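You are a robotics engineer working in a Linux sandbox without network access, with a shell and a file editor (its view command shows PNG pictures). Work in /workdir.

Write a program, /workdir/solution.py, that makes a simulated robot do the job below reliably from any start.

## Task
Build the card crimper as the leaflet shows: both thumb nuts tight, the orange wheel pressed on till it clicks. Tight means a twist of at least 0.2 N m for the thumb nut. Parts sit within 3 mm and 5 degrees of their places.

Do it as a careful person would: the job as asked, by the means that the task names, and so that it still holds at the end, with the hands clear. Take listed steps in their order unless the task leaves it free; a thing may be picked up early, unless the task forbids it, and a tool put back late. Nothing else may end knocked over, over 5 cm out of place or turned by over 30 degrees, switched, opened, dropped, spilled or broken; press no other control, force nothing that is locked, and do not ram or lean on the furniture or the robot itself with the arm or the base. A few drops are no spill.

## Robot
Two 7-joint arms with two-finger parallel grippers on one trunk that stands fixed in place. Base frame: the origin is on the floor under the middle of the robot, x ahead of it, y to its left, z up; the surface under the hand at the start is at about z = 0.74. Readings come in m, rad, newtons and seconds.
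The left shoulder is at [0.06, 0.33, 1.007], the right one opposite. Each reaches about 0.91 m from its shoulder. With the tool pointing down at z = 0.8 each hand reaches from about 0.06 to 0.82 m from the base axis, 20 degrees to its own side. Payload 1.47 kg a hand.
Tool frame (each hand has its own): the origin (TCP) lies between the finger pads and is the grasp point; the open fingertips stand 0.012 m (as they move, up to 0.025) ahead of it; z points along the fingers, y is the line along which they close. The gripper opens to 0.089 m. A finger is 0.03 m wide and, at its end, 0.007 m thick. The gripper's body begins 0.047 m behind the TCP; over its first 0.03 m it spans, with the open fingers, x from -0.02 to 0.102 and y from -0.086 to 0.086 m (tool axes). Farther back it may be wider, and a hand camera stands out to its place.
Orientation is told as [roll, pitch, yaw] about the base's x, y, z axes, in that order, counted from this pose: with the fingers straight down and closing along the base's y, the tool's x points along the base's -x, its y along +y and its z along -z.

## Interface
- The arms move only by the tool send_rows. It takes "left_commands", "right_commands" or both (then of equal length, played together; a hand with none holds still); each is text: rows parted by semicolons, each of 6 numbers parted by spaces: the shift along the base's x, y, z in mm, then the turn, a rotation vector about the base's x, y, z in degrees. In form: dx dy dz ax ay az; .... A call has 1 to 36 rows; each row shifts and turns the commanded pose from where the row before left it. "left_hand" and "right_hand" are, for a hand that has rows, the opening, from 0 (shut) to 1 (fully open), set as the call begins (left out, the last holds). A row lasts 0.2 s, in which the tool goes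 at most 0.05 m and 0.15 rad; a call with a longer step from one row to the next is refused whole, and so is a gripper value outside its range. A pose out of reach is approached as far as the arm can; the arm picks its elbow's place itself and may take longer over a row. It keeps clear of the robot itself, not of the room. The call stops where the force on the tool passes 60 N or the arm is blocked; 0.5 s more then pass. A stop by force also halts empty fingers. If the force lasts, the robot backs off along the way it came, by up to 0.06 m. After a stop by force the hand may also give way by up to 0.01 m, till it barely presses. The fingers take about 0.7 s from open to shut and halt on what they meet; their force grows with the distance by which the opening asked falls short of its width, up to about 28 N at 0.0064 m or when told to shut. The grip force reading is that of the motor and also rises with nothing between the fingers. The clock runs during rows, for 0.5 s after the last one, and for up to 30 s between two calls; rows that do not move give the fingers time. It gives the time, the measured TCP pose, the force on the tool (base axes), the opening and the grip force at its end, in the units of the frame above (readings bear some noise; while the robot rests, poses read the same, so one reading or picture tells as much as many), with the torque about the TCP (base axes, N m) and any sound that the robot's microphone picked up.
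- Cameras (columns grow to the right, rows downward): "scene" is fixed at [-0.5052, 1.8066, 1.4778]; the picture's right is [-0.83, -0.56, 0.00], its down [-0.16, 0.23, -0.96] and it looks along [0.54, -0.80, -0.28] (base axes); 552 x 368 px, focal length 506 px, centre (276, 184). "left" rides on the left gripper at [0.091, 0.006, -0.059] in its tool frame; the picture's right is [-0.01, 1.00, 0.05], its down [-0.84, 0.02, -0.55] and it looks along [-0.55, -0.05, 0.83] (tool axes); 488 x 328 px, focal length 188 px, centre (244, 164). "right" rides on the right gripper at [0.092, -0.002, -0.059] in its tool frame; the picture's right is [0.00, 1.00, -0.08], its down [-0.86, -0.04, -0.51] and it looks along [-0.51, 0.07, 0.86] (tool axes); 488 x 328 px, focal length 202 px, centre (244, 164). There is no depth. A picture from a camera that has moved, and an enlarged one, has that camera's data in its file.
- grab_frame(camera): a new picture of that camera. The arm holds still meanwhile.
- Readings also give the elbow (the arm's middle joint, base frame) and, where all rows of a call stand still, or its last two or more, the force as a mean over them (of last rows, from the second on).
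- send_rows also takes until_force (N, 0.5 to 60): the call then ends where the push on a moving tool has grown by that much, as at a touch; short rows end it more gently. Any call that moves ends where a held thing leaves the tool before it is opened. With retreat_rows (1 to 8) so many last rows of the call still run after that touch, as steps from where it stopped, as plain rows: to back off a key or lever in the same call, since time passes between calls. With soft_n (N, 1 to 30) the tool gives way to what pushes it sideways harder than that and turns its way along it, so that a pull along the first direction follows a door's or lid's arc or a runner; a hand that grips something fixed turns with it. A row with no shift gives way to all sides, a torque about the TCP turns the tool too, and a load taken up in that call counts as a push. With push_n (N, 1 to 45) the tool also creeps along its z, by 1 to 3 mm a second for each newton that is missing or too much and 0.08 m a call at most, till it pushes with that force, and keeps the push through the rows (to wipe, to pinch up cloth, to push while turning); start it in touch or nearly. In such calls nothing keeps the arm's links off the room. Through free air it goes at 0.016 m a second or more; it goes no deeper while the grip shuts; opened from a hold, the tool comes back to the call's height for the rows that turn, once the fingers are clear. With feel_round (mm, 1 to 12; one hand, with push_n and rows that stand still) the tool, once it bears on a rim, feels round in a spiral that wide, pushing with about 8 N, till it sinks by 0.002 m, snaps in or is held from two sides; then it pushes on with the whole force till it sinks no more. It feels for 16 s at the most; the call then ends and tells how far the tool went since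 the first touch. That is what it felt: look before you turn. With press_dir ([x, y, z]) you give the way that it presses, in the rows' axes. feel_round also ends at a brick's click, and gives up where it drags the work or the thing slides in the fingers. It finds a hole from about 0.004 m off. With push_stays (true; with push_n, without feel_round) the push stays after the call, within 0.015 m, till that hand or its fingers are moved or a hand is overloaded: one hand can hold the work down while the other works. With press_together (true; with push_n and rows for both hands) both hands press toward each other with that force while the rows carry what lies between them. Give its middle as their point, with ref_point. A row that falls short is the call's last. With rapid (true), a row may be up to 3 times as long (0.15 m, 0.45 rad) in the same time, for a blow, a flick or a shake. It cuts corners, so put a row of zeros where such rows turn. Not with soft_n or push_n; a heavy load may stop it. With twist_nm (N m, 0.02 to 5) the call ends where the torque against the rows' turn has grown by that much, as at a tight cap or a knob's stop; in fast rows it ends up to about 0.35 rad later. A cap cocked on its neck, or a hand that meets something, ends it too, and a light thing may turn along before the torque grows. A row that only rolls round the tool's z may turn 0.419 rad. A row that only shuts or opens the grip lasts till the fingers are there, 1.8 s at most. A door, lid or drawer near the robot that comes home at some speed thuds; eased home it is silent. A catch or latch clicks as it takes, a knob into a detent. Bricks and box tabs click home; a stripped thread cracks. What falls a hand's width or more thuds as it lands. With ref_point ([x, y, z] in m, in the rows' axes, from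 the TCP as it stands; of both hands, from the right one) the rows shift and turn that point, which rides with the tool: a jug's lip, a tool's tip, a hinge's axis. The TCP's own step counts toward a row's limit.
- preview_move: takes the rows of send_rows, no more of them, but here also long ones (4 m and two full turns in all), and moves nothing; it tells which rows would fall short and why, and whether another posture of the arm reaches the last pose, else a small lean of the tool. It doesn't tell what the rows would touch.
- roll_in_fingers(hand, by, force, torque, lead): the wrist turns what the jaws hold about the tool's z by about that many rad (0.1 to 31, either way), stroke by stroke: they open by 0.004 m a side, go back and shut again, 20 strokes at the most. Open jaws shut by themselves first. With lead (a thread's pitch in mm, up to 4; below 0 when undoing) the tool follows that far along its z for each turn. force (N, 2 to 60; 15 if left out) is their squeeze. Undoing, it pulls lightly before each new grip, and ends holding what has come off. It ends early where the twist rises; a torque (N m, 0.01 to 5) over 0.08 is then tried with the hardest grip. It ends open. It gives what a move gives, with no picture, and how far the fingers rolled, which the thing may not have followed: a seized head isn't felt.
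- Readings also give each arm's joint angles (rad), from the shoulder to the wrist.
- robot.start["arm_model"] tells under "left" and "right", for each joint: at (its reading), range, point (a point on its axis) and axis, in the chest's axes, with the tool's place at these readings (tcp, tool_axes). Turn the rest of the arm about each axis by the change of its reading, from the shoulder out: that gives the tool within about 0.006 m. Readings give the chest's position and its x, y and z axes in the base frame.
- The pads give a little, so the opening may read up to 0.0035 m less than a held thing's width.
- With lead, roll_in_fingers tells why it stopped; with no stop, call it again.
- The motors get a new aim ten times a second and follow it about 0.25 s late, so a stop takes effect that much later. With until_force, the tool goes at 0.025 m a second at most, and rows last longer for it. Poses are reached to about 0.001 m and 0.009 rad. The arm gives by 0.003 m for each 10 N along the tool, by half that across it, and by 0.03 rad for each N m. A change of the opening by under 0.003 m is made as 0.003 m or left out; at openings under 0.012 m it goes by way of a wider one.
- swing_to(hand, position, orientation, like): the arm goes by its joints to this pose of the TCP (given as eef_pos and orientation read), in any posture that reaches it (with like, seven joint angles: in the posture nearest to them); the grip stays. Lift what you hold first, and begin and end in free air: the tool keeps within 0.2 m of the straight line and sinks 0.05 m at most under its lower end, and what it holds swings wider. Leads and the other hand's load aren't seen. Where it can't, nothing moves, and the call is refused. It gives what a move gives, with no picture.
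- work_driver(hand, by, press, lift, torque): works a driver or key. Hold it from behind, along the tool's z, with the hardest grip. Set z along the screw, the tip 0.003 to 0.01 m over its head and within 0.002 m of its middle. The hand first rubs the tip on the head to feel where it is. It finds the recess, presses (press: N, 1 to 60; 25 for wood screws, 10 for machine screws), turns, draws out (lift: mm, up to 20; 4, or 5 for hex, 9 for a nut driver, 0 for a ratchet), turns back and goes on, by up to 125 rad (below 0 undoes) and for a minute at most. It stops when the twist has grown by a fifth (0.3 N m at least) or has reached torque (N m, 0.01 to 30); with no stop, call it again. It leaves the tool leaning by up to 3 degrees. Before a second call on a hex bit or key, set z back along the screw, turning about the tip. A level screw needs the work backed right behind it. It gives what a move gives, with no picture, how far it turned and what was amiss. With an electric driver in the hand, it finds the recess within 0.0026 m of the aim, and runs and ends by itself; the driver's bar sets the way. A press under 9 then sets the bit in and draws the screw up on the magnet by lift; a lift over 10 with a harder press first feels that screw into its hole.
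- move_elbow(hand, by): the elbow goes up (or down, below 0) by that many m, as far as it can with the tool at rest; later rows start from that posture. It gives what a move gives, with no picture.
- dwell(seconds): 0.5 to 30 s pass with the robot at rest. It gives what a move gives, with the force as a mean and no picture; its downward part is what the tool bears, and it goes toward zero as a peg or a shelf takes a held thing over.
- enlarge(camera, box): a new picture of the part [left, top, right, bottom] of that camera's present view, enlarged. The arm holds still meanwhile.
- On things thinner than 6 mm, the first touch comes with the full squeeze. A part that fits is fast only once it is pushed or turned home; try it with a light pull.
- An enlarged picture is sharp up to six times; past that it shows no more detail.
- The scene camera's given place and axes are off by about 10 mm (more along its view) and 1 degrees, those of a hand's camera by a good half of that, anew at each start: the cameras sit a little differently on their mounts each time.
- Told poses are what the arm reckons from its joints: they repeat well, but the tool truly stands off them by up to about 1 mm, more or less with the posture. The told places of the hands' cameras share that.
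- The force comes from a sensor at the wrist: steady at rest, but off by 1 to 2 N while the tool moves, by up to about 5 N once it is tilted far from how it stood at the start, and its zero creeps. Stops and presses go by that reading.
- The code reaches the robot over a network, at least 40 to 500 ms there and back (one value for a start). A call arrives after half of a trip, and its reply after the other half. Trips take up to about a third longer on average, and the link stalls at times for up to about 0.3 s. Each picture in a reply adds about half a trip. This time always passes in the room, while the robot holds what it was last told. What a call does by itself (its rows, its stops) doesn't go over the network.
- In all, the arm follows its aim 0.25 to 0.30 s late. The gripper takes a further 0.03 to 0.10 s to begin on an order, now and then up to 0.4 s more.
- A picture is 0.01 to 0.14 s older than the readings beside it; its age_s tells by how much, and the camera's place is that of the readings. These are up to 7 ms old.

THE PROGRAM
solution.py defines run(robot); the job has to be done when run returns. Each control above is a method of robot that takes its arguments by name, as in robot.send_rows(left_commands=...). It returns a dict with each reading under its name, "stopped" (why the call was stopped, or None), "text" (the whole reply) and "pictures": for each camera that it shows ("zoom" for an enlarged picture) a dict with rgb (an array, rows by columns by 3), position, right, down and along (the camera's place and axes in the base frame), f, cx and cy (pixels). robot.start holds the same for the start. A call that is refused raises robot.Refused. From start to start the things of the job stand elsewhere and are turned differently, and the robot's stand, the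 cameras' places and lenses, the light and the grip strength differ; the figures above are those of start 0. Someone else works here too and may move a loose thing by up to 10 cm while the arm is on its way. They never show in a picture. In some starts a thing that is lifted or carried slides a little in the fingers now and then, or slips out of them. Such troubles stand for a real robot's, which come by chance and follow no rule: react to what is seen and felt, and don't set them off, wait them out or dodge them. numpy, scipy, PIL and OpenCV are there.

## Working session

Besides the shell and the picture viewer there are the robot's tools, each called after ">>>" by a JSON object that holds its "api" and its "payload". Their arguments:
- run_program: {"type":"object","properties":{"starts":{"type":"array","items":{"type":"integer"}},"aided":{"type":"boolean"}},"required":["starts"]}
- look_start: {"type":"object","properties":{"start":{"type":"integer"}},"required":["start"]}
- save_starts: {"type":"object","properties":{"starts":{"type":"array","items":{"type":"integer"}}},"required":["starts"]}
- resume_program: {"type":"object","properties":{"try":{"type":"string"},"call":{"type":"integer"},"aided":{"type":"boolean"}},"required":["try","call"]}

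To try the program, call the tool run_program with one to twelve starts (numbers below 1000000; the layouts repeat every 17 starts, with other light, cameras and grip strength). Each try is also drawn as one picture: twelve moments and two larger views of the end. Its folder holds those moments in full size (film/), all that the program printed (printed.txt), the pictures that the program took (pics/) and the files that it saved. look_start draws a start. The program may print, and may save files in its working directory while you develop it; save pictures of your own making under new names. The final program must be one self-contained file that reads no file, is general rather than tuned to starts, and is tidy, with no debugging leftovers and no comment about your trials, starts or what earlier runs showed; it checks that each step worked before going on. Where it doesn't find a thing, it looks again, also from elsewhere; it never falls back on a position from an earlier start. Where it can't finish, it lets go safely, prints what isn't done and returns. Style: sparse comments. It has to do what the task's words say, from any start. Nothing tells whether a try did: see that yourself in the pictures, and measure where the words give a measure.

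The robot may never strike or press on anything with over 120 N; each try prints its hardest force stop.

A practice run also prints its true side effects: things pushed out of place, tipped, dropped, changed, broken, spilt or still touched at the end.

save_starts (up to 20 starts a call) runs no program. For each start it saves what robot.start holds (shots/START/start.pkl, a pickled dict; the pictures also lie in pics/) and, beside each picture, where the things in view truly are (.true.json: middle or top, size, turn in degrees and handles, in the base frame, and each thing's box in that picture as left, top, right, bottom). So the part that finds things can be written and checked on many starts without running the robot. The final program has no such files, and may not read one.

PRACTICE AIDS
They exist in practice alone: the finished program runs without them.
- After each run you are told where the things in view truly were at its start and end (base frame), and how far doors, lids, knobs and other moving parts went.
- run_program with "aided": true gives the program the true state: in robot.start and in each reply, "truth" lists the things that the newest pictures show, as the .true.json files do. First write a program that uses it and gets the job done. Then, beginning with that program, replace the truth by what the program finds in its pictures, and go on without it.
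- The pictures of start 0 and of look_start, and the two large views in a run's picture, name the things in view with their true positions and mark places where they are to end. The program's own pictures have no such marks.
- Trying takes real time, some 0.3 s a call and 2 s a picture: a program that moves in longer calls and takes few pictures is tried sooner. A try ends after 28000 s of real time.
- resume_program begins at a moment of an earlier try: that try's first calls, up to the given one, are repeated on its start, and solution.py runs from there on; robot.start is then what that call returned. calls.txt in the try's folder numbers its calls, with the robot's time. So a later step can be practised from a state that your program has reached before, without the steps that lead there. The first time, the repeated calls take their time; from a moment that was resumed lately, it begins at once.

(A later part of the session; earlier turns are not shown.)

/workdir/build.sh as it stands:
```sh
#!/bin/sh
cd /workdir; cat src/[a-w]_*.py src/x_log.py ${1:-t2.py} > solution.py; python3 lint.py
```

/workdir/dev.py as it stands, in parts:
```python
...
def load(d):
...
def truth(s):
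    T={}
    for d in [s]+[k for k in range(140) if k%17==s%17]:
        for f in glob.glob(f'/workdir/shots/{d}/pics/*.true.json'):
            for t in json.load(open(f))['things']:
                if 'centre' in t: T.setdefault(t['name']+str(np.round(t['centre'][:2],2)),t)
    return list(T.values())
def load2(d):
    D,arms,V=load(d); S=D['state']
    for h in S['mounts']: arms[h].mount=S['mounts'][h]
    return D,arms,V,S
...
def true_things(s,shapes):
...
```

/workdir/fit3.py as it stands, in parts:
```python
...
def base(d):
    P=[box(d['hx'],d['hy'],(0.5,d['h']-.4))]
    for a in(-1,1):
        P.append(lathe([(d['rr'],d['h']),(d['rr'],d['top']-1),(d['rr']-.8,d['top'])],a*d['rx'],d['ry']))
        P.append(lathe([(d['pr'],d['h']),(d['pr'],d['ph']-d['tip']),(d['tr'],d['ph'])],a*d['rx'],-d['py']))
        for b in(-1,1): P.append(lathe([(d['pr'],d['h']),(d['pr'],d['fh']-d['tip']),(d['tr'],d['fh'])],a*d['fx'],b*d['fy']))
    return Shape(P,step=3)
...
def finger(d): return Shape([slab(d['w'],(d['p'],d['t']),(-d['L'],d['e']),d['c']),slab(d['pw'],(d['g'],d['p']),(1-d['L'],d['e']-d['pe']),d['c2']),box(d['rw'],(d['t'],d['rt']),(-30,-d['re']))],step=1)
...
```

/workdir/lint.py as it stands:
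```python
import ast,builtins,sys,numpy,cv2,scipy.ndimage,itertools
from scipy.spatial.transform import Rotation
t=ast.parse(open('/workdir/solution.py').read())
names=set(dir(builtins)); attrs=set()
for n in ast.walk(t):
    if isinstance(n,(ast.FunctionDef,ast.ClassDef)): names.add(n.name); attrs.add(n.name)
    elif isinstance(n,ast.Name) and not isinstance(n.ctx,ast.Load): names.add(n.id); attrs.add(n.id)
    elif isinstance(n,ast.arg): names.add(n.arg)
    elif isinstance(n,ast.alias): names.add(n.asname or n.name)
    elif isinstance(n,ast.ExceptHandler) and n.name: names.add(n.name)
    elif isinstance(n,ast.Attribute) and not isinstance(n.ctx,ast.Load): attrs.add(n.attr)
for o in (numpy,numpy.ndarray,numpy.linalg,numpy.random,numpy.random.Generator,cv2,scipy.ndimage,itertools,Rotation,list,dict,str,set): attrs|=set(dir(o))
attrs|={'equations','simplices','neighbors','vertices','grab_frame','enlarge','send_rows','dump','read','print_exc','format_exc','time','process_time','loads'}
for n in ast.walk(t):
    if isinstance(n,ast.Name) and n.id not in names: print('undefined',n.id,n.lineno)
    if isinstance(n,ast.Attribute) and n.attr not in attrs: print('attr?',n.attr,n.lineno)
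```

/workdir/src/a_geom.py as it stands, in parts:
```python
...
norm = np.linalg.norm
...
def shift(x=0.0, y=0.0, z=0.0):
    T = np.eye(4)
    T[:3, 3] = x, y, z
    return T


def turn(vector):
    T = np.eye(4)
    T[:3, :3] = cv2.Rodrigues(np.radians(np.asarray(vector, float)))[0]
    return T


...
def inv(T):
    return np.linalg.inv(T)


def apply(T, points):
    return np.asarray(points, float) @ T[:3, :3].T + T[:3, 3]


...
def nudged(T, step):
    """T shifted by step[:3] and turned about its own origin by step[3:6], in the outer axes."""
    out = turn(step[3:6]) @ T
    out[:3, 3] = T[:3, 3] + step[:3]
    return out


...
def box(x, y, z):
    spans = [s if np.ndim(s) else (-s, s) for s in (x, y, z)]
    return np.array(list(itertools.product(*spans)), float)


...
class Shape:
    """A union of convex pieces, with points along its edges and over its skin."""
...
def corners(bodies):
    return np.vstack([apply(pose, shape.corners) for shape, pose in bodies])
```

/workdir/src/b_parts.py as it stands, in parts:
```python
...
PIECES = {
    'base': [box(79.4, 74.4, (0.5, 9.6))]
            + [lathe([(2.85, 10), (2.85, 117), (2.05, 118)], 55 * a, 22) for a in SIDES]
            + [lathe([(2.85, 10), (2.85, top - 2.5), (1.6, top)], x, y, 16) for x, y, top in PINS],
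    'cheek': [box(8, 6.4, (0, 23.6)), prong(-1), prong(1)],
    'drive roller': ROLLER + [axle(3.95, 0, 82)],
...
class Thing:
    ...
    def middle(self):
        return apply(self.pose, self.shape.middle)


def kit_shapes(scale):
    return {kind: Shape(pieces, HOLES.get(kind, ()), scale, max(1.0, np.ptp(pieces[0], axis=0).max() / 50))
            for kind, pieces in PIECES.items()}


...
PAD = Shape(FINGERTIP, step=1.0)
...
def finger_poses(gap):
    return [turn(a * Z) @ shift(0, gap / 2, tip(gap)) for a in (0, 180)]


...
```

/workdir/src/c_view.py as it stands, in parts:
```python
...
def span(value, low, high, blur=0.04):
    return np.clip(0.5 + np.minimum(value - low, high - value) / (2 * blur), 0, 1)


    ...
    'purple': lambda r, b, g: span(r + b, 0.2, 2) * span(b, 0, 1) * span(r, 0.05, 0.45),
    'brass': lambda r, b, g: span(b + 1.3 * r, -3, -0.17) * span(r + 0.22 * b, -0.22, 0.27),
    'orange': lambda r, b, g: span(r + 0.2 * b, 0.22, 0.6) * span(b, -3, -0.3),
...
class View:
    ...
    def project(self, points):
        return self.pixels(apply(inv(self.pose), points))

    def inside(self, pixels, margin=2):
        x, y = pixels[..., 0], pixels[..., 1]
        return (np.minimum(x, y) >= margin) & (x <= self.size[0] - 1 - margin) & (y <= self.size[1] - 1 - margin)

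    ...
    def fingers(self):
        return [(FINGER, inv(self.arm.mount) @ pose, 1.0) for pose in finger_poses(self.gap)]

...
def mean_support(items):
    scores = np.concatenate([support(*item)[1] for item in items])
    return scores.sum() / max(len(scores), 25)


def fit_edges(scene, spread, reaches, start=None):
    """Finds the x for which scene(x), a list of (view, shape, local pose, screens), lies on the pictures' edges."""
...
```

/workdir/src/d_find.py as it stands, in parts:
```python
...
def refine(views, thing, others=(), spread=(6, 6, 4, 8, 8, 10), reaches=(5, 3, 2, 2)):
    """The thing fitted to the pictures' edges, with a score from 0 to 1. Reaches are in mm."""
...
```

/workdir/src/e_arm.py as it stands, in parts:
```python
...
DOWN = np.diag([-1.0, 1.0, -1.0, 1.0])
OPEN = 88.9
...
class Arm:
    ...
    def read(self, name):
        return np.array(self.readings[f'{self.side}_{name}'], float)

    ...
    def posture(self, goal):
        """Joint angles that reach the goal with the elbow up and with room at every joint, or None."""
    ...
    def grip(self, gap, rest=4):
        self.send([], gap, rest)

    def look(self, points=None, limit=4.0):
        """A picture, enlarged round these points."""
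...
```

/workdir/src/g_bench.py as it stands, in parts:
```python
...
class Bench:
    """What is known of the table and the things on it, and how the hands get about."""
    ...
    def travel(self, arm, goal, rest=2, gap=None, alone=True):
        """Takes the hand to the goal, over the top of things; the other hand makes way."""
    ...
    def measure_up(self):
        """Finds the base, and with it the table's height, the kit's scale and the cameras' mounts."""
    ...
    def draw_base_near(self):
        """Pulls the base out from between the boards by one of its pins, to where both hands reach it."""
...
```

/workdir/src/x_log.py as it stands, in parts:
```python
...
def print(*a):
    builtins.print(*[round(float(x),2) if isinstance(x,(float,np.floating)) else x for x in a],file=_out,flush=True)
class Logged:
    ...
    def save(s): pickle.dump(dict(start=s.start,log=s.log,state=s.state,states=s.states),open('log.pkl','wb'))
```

```bash
cd /workdir && export OMP_NUM_THREADS=1 OPENBLAS_NUM_THREADS=1 && python3 - <<'E'
import re
s=open('src/c_view.py').read()
s=s.replace("span(b + 1.3 * r, -3, -0.17) * span(r + 0.22 * b, -0.22, 0.27),","span(b + 1.3 * r, -3, -0.17) * span(r + 0.22 * b, -0.22, 0.27) * span(r - b, 0.25, 4),")
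open('src/c_view.py','w').write(s)
E
cat > cal2.py <<'E'
exec(open('/workdir/dev.py').read())
for d in sys.argv[1:]:
    D,arms,V,S=load2(d); sh=kit_shapes(S['scale']); T=true_things(int(d.split('start')[1]),sh)
    for h,sg in(('left',1),('right',-1)):
        arm=arms[h]; views=[v for v in V if v.tag=='survey' and v.arm.side==h]
        th=[t for t in T if sg*(t.middle[1]-S['origin'][1])>0 and t.tilt==0 and t.kind in('cheek','feed table','top bar','nut','wheel','board')]
        th=[refine(views,t,[o for o in th if o is not t],(6,6,6,0,0,10)) for t in th]
        bv=[v for v in V if v.tag=='base' and v.arm.side==h][-3:]; fv=[v for v in V if v.tag=='finger' and v.arm.side==h][-1]
        b0=[t for t in truth(int(d.split('start')[1])) if t['name']=='crimper base'][0]
        B=shift(*S['origin'])@turn(b0['yaw']*Z); M0=arm.mount.copy()
        def scene(x):
            arm.mount=nudged(M0,x[:6]); it=[(v,sh['base'],inv(v.pose)@nudged(B,np.r_[x[6:9],0,0,x[9]]),[]) for v in bv]
            for i,t in enumerate(th):
                z=corners([t])[:,2].min()-S['table']; zz=min([0,9*S['scale'],21*S['scale']],key=lambda a:abs(a-(corners([[o for o in T if o.kind==t.kind and norm(o.middle-t.middle)<20][0]])[:,2].min()-S['table'])))
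                P=nudged(t.pose,np.r_[x[10+3*i:12+3*i],zz-z+x[8],0,0,x[12+3*i]])
                it+=[(v,t.shape,inv(v.pose)@P,[]) for v in views if v.inside(v.project(t.middle))]
            return it
        x=fit_edges(scene,[3,3,3,.5,.5,.5,3,3,3,2]+[4,4,3]*len(th),(7,5,3,2,2))
        scene(x)
        f=fit_edges(lambda y:[(fv,PAD,inv(arm.mount)@shift(*y)@p,[]) for p in finger_poses(fv.gap)],[3,3,3],(14,10,7,5,3,2))
        print(d[9:],h[0],'mount(cam axes)',x[:3]@M0[:3,:3],x[3:6]@M0[:3,:3],'base',x[6:9],'finger(cam axes)',f@M0[:3,:3],'ztrue',round(b0['foot_top_z'][0]*1000-S['table'],1),flush=True)
E
(python3 cal2.py 017_start0 017_start1 017_start5 017_start9 > /tmp/a.txt &  python3 cal2.py 017_start10 017_start12 017_start14 017_start16 > /tmp/b.txt; wait); cat /tmp/a.txt /tmp/b.txt
```

```text
0 l mount(cam axes) [ 0.29 -1.74 -0.62] [-0.32 -0.07  0.02] base [ 0.13 -0.05 -2.  ] finger(cam axes) [ 0.15 -1.14 -0.85] ztrue -0.2
0 r mount(cam axes) [-0.34 -1.61 -1.96] [-0.47  0.13 -0.1 ] base [-0.03  0.02  0.39] finger(cam axes) [-0.05 -0.83 -2.14] ztrue -0.2
1 l mount(cam axes) [ 0.21 -2.34 -0.05] [-0.32 -0.1   0.32] base [-0.13 -0.2  -2.12] finger(cam axes) [-0.24 -1.6  -0.61] ztrue -1.0
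1 r mount(cam axes) [-0.03 -1.76  0.04] [-0.35 -0.    0.25] base [ 0.45  0.05 -1.12] finger(cam axes) [-0.21 -1.24 -0.06] ztrue -1.0
5 l mount(cam axes) [-0.05  0.19  0.71] [-0.13  0.1   0.04] base [-0.21  0.91  0.18] finger(cam axes) [0.07 0.39 0.49] ztrue -2.8
5 r mount(cam axes) [-0.37  0.37  0.55] [-0.3  -0.06 -0.03] base [-0.   -1.29  2.19] finger(cam axes) [-0.44  0.76  0.38] ztrue -2.8
9 l mount(cam axes) [ 1.06 -0.08 -3.44] [-0.2  -0.19  0.27] base [-0.17  0.02  1.34] finger(cam axes) [ 0.52 -0.11 -3.14] ztrue -0.6
9 r mount(cam axes) [ 0.23 -1.79 -0.16] [-0.43 -0.04  0.13] base [0.24 0.   0.79] finger(cam axes) [ 0.05 -1.14 -0.57] ztrue -0.6
10 l mount(cam axes) [-0.99 -1.7  -2.42] [-0.65  0.07 -0.33] base [ 0.9  -0.35  0.39] finger(cam axes) [-0.66 -0.89 -2.74] ztrue 0.5
10 r mount(cam axes) [ 0.17 -2.83  0.29] [-0.58  0.02  0.06] base [0.21 0.47 0.59] finger(cam axes) [ 0.19 -1.87 -0.14] ztrue 0.5
12 l mount(cam axes) [ 0.3  -0.6  -1.45] [-0.1   0.02  0.01] base [-0.5   0.29 -0.86] finger(cam axes) [ 0.31 -0.43 -1.61] ztrue -0.2
12 r mount(cam axes) [ 0.03 -1.68 -0.51] [-0.37  0.04  0.06] base [ 0.49  0.06 -0.07] finger(cam axes) [ 0.05 -1.17 -0.69] ztrue -0.2
14 l mount(cam axes) [-0.58 -1.21 -1.34] [-0.42  0.05 -0.  ] base [ 0.53 -0.01 -0.29] finger(cam axes) [-0.48 -0.59 -1.64] ztrue -1.0
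14 r mount(cam axes) [ 0.03 -1.53 -1.2 ] [-0.44  0.02  0.02] base [ 0.71 -0.09 -0.25] finger(cam axes) [ 0.05 -0.89 -1.29] ztrue -1.0
16 l mount(cam axes) [-0.08 -2.11 -1.21] [-0.51  0.01 -0.29] base [ 0.14 -0.33 -0.56] finger(cam axes) [ 0.11 -0.96 -1.71] ztrue -0.9
16 r mount(cam axes) [-0.77 -2.21 -0.43] [-0.48  0.25 -0.01] base [0.37 0.56 0.7 ] finger(cam axes) [-0.31 -1.42 -0.61] ztrue -0.9
```

```bash
cd /workdir && cat > t4.py <<'E'
def run(robot):
    robot=Logged(robot)
    try:
        b=Bench(robot); b.measure_up(); b.draw_base_near()
        robot.state=dict(base=b.base,origin=b.origin,table=b.table,scale=b.scale,mounts={a.side:a.mount for a in b.arms},grey={a.side:a.grey for a in b.arms})
        bounds = apply(b.base, np.vstack([box(95, 95, (0, 10)), box(65, 65, (0, 130))]))
        for arm in sorted(b.arms,key=lambda a:a is not b.busy):
            robot.tag='rich'
            for yaw,dist,slant,pitch,roll in ((0,480,24,0,0),(0,260,5,0,0),(0,260,28,25,0),(0,260,28,-25,0),(60,260,20,0,25),(60,260,20,0,-25),(110,480,24,0,0),(110,250,5,-20,0),(-60,250,28,0,0),(-60,480,24,0,0)):
                sight = arm.mount[:3, 3] + dist * (turn(-slant * Y)[:3, 2])
                pose = shift(*b.base[:3,3]+30*Z) @ turn(yaw*arm.sign * Z) @ DOWN @ turn(pitch*Y) @ turn(roll*X) @ shift(*-sight)
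                pose[2,3]=max(pose[2,3],b.table+175)
                if arm.posture(pose) is None: print('skip',yaw,dist); continue
                b.travel(arm,pose,gap=OPEN); arm.look(bounds)
            robot.tag='fing2'
            for gap in (22,64):
                arm.grip(gap,6); arm.look(apply(arm.pose, box(22, gap/2+20, (-20, 38))))
    finally: robot.save()
E
./build.sh t4.py
```

```text
(no output)
```

>>> {"api": "run_program", "payload": {"starts": [0,5,10,16]}}

```text
start 0: the program ran to its end; ended at 161 s after 100 calls; force stops 0; side effects: none; picture: runs/018_start0/film.png
truly, at the start (base frame, m): crimper base middle [0.645, 0.112, 0.802], turned 105.0 degrees; slotted cheek middle [0.677, 0.424, 0.794], turned -118.0 degrees; bearing block middle [0.727, -0.254, 0.762], turned 95.0 degrees; feed table middle [0.674, 0.224, 0.764], turned -165.0 degrees; slotted cheek middle [0.692, 0.341, 0.794], turned 52.0 degrees; bearing block middle [0.595, -0.071, 0.762], turned 3.0 degrees; feed table middle [0.599, 0.379, 0.771], turned 100.0 degrees; long drive roller middle [0.755, -0.161, 0.771], turned 10.0 degrees; red roller middle [0.687, -0.165, 0.771], turned -170.0 degrees; top bar middle [0.536, 0.337, 0.766], turned 128.0 degrees; thumb nut middle [0.566, -0.112, 0.759], turned 96.0 degrees; thumb nut middle [0.579, -0.265, 0.759], turned 4.0 degrees; hand wheel middle [0.603, -0.199, 0.763], turned 60.0 degrees; peg board middle [0.612, 0.354, 0.751], turned -84.0 degrees; roller board middle [0.667, -0.168, 0.756], turned -80.0 degrees
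truly, at the end (base frame, m): crimper base middle [0.449, 0.118, 0.802], turned 113.0 degrees; slotted cheek middle [0.677, 0.424, 0.794], turned -118.0 degrees; bearing block middle [0.727, -0.254, 0.762], turned 95.0 degrees; feed table middle [0.633, 0.215, 0.763], turned 162.0 degrees; slotted cheek middle [0.692, 0.341, 0.794], turned 52.0 degrees; bearing block middle [0.595, -0.071, 0.762], turned 3.0 degrees; feed table middle [0.599, 0.379, 0.771], turned 100.0 degrees; long drive roller middle [0.755, -0.161, 0.771], turned 10.0 degrees; red roller middle [0.687, -0.165, 0.771], turned -170.0 degrees; top bar middle [0.536, 0.337, 0.766], turned 128.0 degrees; thumb nut middle [0.566, -0.112, 0.759], turned 96.0 degrees; thumb nut middle [0.579, -0.265, 0.759], turned 4.0 degrees; hand wheel middle [0.603, -0.199, 0.763], turned 60.0 degrees; green tea towel middle [0.666, -0.406, 0.76], its own corners [[0.559, -0.46, 0.751], [0.626, -0.369, 0.741], [0.738, -0.374, 0.741], [0.737, -0.532, 0.741]], 31% lying open

start 5: the program ran to its end; ended at 168 s after 112 calls; force stops 0; side effects: none; picture: runs/018_start5/film.png
truly, at the start (base frame, m): crimper base middle [0.615, -0.014, 0.793], turned 100.0 degrees; slotted cheek middle [0.765, 0.295, 0.785], turned -21.0 degrees; bearing block middle [0.634, -0.188, 0.753], turned -8.0 degrees; feed table middle [0.81, 0.154, 0.762], turned -121.0 degrees; slotted cheek middle [0.763, 0.224, 0.785], turned 86.0 degrees; bearing block middle [0.686, -0.187, 0.753], turned 116.0 degrees; feed table middle [0.677, 0.301, 0.762], turned 87.0 degrees; long drive roller middle [0.762, -0.292, 0.762], turned -1.0 degrees; red roller middle [0.694, -0.282, 0.762], turned 179.0 degrees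; top bar middle [0.605, 0.257, 0.758], turned -65.0 degrees; thumb nut middle [0.667, -0.373, 0.75], turned 162.0 degrees; thumb nut middle [0.613, -0.147, 0.74], turned 56.0 degrees; hand wheel middle [0.593, -0.364, 0.754], turned 179.0 degrees; peg board middle [0.702, 0.248, 0.743], turned -91.0 degrees; roller board middle [0.674, -0.281, 0.748], turned -91.0 degrees
truly, at the end (base frame, m): crimper base middle [0.422, -0.002, 0.793], turned 116.0 degrees; slotted cheek middle [0.765, 0.295, 0.785], turned -21.0 degrees; bearing block middle [0.634, -0.188, 0.753], turned -8.0 degrees; feed table middle [0.81, 0.154, 0.762], turned -121.0 degrees; slotted cheek middle [0.763, 0.224, 0.785], turned 86.0 degrees; bearing block middle [0.686, -0.187, 0.753], turned 116.0 degrees; feed table middle [0.677, 0.301, 0.762], turned 87.0 degrees; long drive roller middle [0.762, -0.292, 0.762], turned -1.0 degrees; red roller middle [0.694, -0.282, 0.762], turned 179.0 degrees; top bar middle [0.605, 0.257, 0.758], turned -65.0 degrees; thumb nut middle [0.667, -0.373, 0.75], turned 162.0 degrees; thumb nut middle [0.613, -0.147, 0.74], turned 56.0 degrees; hand wheel middle [0.593, -0.364, 0.754], turned 179.0 degrees; green tea towel middle [0.605, -0.518, 0.752], its own corners [[0.489, -0.551, 0.743], [0.573, -0.474, 0.732], [0.682, -0.5, 0.732], [0.651, -0.656, 0.733]], 31% lying open

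start 10: the program ran to its end; ended at 152 s after 109 calls; force stops 0; side effects: none; picture: runs/018_start10/film.png
truly, at the start (base frame, m): crimper base middle [0.628, 0.0, 0.801], turned -121.0 degrees; slotted cheek middle [0.771, 0.319, 0.794], turned 7.0 degrees; bearing block middle [0.627, -0.345, 0.765], turned 111.0 degrees; feed table middle [0.756, 0.122, 0.769], turned -25.0 degrees; slotted cheek middle [0.762, 0.227, 0.794], turned 45.0 degrees; bearing block middle [0.556, -0.149, 0.757], turned -60.0 degrees; feed table middle [0.704, 0.287, 0.773], turned 83.0 degrees; long drive roller middle [0.731, -0.309, 0.773], turned -2.0 degrees; red roller middle [0.671, -0.299, 0.773], turned -2.0 degrees; top bar middle [0.608, 0.259, 0.769], turned 95.0 degrees; thumb nut middle [0.759, -0.179, 0.754], turned 114.0 degrees; thumb nut middle [0.503, -0.297, 0.754], turned -170.0 degrees; hand wheel middle [0.506, -0.359, 0.758], turned -95.0 degrees
truly, at the end (base frame, m): crimper base middle [0.432, 0.001, 0.801], turned -118.0 degrees; slotted cheek middle [0.771, 0.319, 0.794], turned 7.0 degrees; bearing block middle [0.627, -0.345, 0.765], turned 111.0 degrees; feed table middle [0.756, 0.122, 0.769], turned -25.0 degrees; slotted cheek middle [0.762, 0.227, 0.794], turned 45.0 degrees; bearing block middle [0.556, -0.149, 0.757], turned -60.0 degrees; feed table middle [0.704, 0.287, 0.773], turned 83.0 degrees; long drive roller middle [0.731, -0.309, 0.773], turned -2.0 degrees; red roller middle [0.671, -0.299, 0.773], turned -2.0 degrees; top bar middle [0.608, 0.259, 0.769], turned 95.0 degrees; thumb nut middle [0.759, -0.179, 0.754], turned 114.0 degrees; thumb nut middle [0.503, -0.297, 0.754], turned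 -170.0 degrees; hand wheel middle [0.506, -0.359, 0.758], turned -95.0 degrees; green tea towel middle [0.573, -0.523, 0.766], its own corners [[0.457, -0.555, 0.757], [0.54, -0.479, 0.747], [0.649, -0.505, 0.747], [0.618, -0.66, 0.747]], 31% lying open; roller board middle [0.653, -0.298, 0.761], turned -92.0 degrees

start 16: the program ran to its end; ended at 165 s after 112 calls; force stops 0; side effects: none; picture: runs/018_start16/film.png
truly, at the start (base frame, m): crimper base middle [0.543, 0.042, 0.807], turned 14.0 degrees; slotted cheek middle [0.669, 0.361, 0.799], turned 63.0 degrees; bearing block middle [0.559, -0.131, 0.77], turned 170.0 degrees; feed table middle [0.651, 0.235, 0.778], turned -79.0 degrees; slotted cheek middle [0.689, 0.287, 0.799], turned -177.0 degrees; bearing block middle [0.555, -0.184, 0.77], turned 134.0 degrees; feed table middle [0.73, 0.203, 0.775], turned -66.0 degrees; long drive roller middle [0.689, -0.229, 0.778], turned 4.0 degrees; red roller middle [0.626, -0.225, 0.778], turned -176.0 degrees; top bar middle [0.538, 0.266, 0.774], turned -75.0 degrees; thumb nut middle [0.685, -0.13, 0.766], turned 3.0 degrees; thumb nut middle [0.74, -0.128, 0.758], turned -161.0 degrees; hand wheel middle [0.561, -0.344, 0.762], turned 78.0 degrees; green tea towel middle [0.585, -0.479, 0.77], its own corners [[0.472, -0.519, 0.761], [0.55, -0.436, 0.75], [0.66, -0.456, 0.75], [0.64, -0.613, 0.751]], 31% lying open
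truly, at the end (base frame, m): crimper base middle [0.393, 0.015, 0.807], turned -14.0 degrees; slotted cheek middle [0.669, 0.361, 0.799], turned 63.0 degrees; bearing block middle [0.559, -0.131, 0.77], turned 170.0 degrees; feed table middle [0.651, 0.235, 0.778], turned -79.0 degrees; slotted cheek middle [0.689, 0.287, 0.799], turned -177.0 degrees; bearing block middle [0.555, -0.184, 0.77], turned 134.0 degrees; feed table middle [0.73, 0.203, 0.775], turned -66.0 degrees; long drive roller middle [0.689, -0.229, 0.778], turned 4.0 degrees; red roller middle [0.626, -0.225, 0.778], turned -176.0 degrees; top bar middle [0.538, 0.266, 0.774], turned -75.0 degrees; thumb nut middle [0.685, -0.13, 0.766], turned 3.0 degrees; thumb nut middle [0.74, -0.128, 0.758], turned -161.0 degrees; hand wheel middle [0.561, -0.344, 0.762], turned 78.0 degrees; green tea towel middle [0.585, -0.479, 0.77], its own corners [[0.472, -0.519, 0.761], [0.55, -0.436, 0.75], [0.66, -0.456, 0.75], [0.64, -0.613, 0.751]], 31% lying open; roller board middle [0.607, -0.226, 0.765], turned -86.0 degrees
```

```bash
cd /workdir && export OMP_NUM_THREADS=1 OPENBLAS_NUM_THREADS=1 && cat > cal3.py <<'E'
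exec(open('/workdir/dev.py').read())
SC=json.load(open('scales.json'))
for d in sys.argv[1:]:
    D,arms,V,S=load2(d); shape=Shape(PIECES['base'],step=3.0); n=int(d.split('start')[1])
    for h,sg in(('left',1),('right',-1)):
        arm=arms[h]; views=[v for v in V if v.tag=='rich' and v.arm.side==h]
        fvs=[v for v in V if v.tag in('finger','fing2') and v.arm.side==h]
        b0=[t for t in truth(n) if t['name']=='crimper base'][0]
        B=S['base']; M0=arm.mount.copy()
        def scene(x):
            arm.mount=nudged(M0,x[:6]); s=S['scale']+x[12]/100; k=1+x[13]/100
            return [(v,shape,np.diag([k,k,1,1])@inv(v.pose)@nudged(B,x[6:12])@np.diag([s,s,s,1]),v.fingers()) for v in views]
        for fs in (0,2):
            x=fit_edges(scene,[5,5,5,1,1,1,3,3,3,1,1,2,2,fs],(7,5,3,2,2))
            sup=mean_support(scene(x))
            f=[fit_edges(lambda y:[(fv,PAD,np.diag([1+x[13]/100]*2+[1,1])@inv(arm.mount)@shift(*y[:3])@p@shift(y=y[3]),[]) for p in finger_poses(fv.gap)],[3,3,3,0],(14,10,7,5,3,2))[:3].round(1) for fv in fvs]
            print(d[9:],h[0],len(views),f'{sup:.2f} m',(x[:3]@M0[:3,:3]).round(1),x[3:6]@M0[:3,:3],'tilt',x[9:11],'s',round(100*S['scale']+x[12]-100*SC[str(n%17)],2),'f',x[13].round(2),'fing',*f,'zerr',round(S['table']+x[8]-b0['foot_top_z'][0]*1000,1),flush=True)
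E
(python3 cal3.py 018_start0 018_start5 > /tmp/a.txt &  python3 cal3.py 018_start10 018_start16 > /tmp/b.txt; wait); cat /tmp/a.txt /tmp/b.txt
```

```text
Traceback (most recent call last):
  File "/workdir/cal3.py", line 17, in <module>
    print(d[9:],h[0],len(views),f'{sup:.2f} m',(x[:3]@M0[:3,:3]).round(1),x[3:6]@M0[:3,:3],'tilt',x[9:11],'s',round(100*S['scale']+x[12]-100*SC[str(n%17)],2),'f',x[13].round(2),'fing',*f,'zerr',round(S['table']+x[8]-b0['foot_top_z'][0]*1000,1),flush=True)
                                                                                                                                             ~~^^^^^^^^^^^
TypeError: list indices must be integers or slices, not str
Traceback (most recent call last):
  File "/workdir/cal3.py", line 17, in <module>
    print(d[9:],h[0],len(views),f'{sup:.2f} m',(x[:3]@M0[:3,:3]).round(1),x[3:6]@M0[:3,:3],'tilt',x[9:11],'s',round(100*S['scale']+x[12]-100*SC[str(n%17)],2),'f',x[13].round(2),'fing',*f,'zerr',round(S['table']+x[8]-b0['foot_top_z'][0]*1000,1),flush=True)
                                                                                                                                             ~~^^^^^^^^^^^
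TypeError: list indices must be integers or slices, not str
```

```bash
cd /workdir && export OMP_NUM_THREADS=1 OPENBLAS_NUM_THREADS=1 && sed -i 's/SC\[str(n%17)\]/SC[n%17]/' cal3.py && (python3 cal3.py 018_start0 018_start5 > /tmp/a.txt &  python3 cal3.py 018_start10 018_start16 > /tmp/b.txt; wait); cat /tmp/a.txt /tmp/b.txt
```

```text
0 l 10 0.82 m [ 0.1 -1.3  0.5] [-0.29 -0.01  0.02] tilt [ 0.07 -0.1 ] s -0.42 f 0.0 fing [0.5 0.1 0.6] [0.3 0.  0.9] [0.6 0.1 0.6] zerr 1.6
0 l 10 0.82 m [ 0.1 -1.2  0.1] [-0.26 -0.    0.01] tilt [ 0.06 -0.11] s -0.5 f 0.25 fing [0.5 0.1 0.5] [0.3 0.  0.8] [0.6 0.1 0.5] zerr 1.6
0 r 5 0.82 m [-0.2 -0.8  0.1] [-0.32  0.08 -0.11] tilt [-0.03 -0.07] s -0.28 f 0.0 fing [0.3 0.  0.2] [0.4 0.1 0.1] [ 0.6  0.  -0.3] zerr 2.7
0 r 5 0.82 m [-0.2 -0.7 -0.2] [-0.3   0.07 -0.1 ] tilt [-0.04 -0.07] s -0.3 f 0.14 fing [0.2 0.  0.1] [0.4 0.1 0. ] [ 0.6  0.1 -0.3] zerr 2.6
5 l 9 0.80 m [-0.6 -0.4 -0. ] [-0.01  0.17  0.02] tilt [ 0.  -0.1] s -0.47 f 0.0 fing [ 0.4 -0.4 -0. ] [-0.5 -0.3  0.9] [-0.1 -0.3  0.5] zerr 0.9
5 l 9 0.81 m [-0.7 -0.2 -1. ] [0.04 0.2  0.02] tilt [ 0.   -0.09] s -0.68 f 0.59 fing [ 0.6 -0.4 -0.5] [-0.4 -0.3  0.4] [ 0.  -0.3  0.1] zerr 0.9
5 r 10 0.80 m [ 0.  -0.5  0.9] [-0.11 -0.01 -0.06] tilt [-0.19  0.04] s -0.71 f 0.0 fing [-0.1  0.   1. ] [0.3 0.1 0.4] [0.1 0.1 0.6] zerr 1.9
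5 r 10 0.80 m [ 0.  -0.6  0.8] [-0.11 -0.01 -0.05] tilt [-0.19  0.04] s -0.72 f 0.03 fing [-0.  0.  1.] [0.4 0.1 0.3] [0.2 0.1 0.5] zerr 1.9
10 l 9 0.79 m [ 0.2 -0.1  0.6] [-0.46 -0.11 -0.18] tilt [ 0.06 -0.28] s -0.0 f 0.0 fing [-0.6  0.2  0. ] [-0.7  0.2  0.1] [-0.7  0.2 -0. ] zerr 2.1
10 l 9 0.79 m [ 0.1  0.  -0.1] [-0.41 -0.09 -0.16] tilt [ 0.1  -0.26] s -0.22 f 0.46 fing [-0.5  0.1 -0.2] [-0.6  0.1 -0.1] [-0.6  0.2 -0.3] zerr 2.1
10 r 9 0.80 m [-0.3 -0.5  0.2] [-0.4   0.13 -0.13] tilt [-0.02 -0.24] s 0.08 f 0.0 fing [-0.1 -0.  -0.1] [-0. -0. -0.] [-0.  -0.  -0.3] zerr 1.5
10 r 9 0.80 m [-0.3 -0.3 -0.4] [-0.35  0.1  -0.12] tilt [-0.03 -0.23] s -0.04 f 0.42 fing [-0.1 -0.  -0.2] [ 0.1 -0.  -0.2] [ 0.  -0.  -0.5] zerr 1.5
16 l 10 0.74 m [ 1.3 -0.5  1.1] [-0.29 -0.2  -0.19] tilt [-0.01 -0.22] s -0.75 f 0.0 fing [-0.7  1.   0.5] [-0.8  1.   0.4] [-0.7  1.   0.6] zerr 2.1
16 l 10 0.74 m [ 1.3 -0.5  1.2] [-0.29 -0.2  -0.2 ] tilt [-0.   -0.23] s -0.73 f -0.05 fing [-0.7  1.   0.5] [-0.8  1.   0.5] [-0.7  1.   0.6] zerr 2.1
16 r 9 0.84 m [-0.2 -1.1 -0.5] [-0.4   0.17  0.11] tilt [ 0.03 -0.12] s -0.21 f 0.0 fing [ 0.7  0.1 -0.3] [ 0.6  0.1 -0.3] [ 0.5  0.  -0.2] zerr 2.6
16 r 9 0.84 m [-0.2 -1.2 -0.1] [-0.43  0.17  0.1 ] tilt [ 0.04 -0.13] s -0.1 f -0.31 fing [ 0.7  0.1 -0.2] [ 0.5  0.1 -0.2] [ 0.4  0.  -0. ] zerr 2.6
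```

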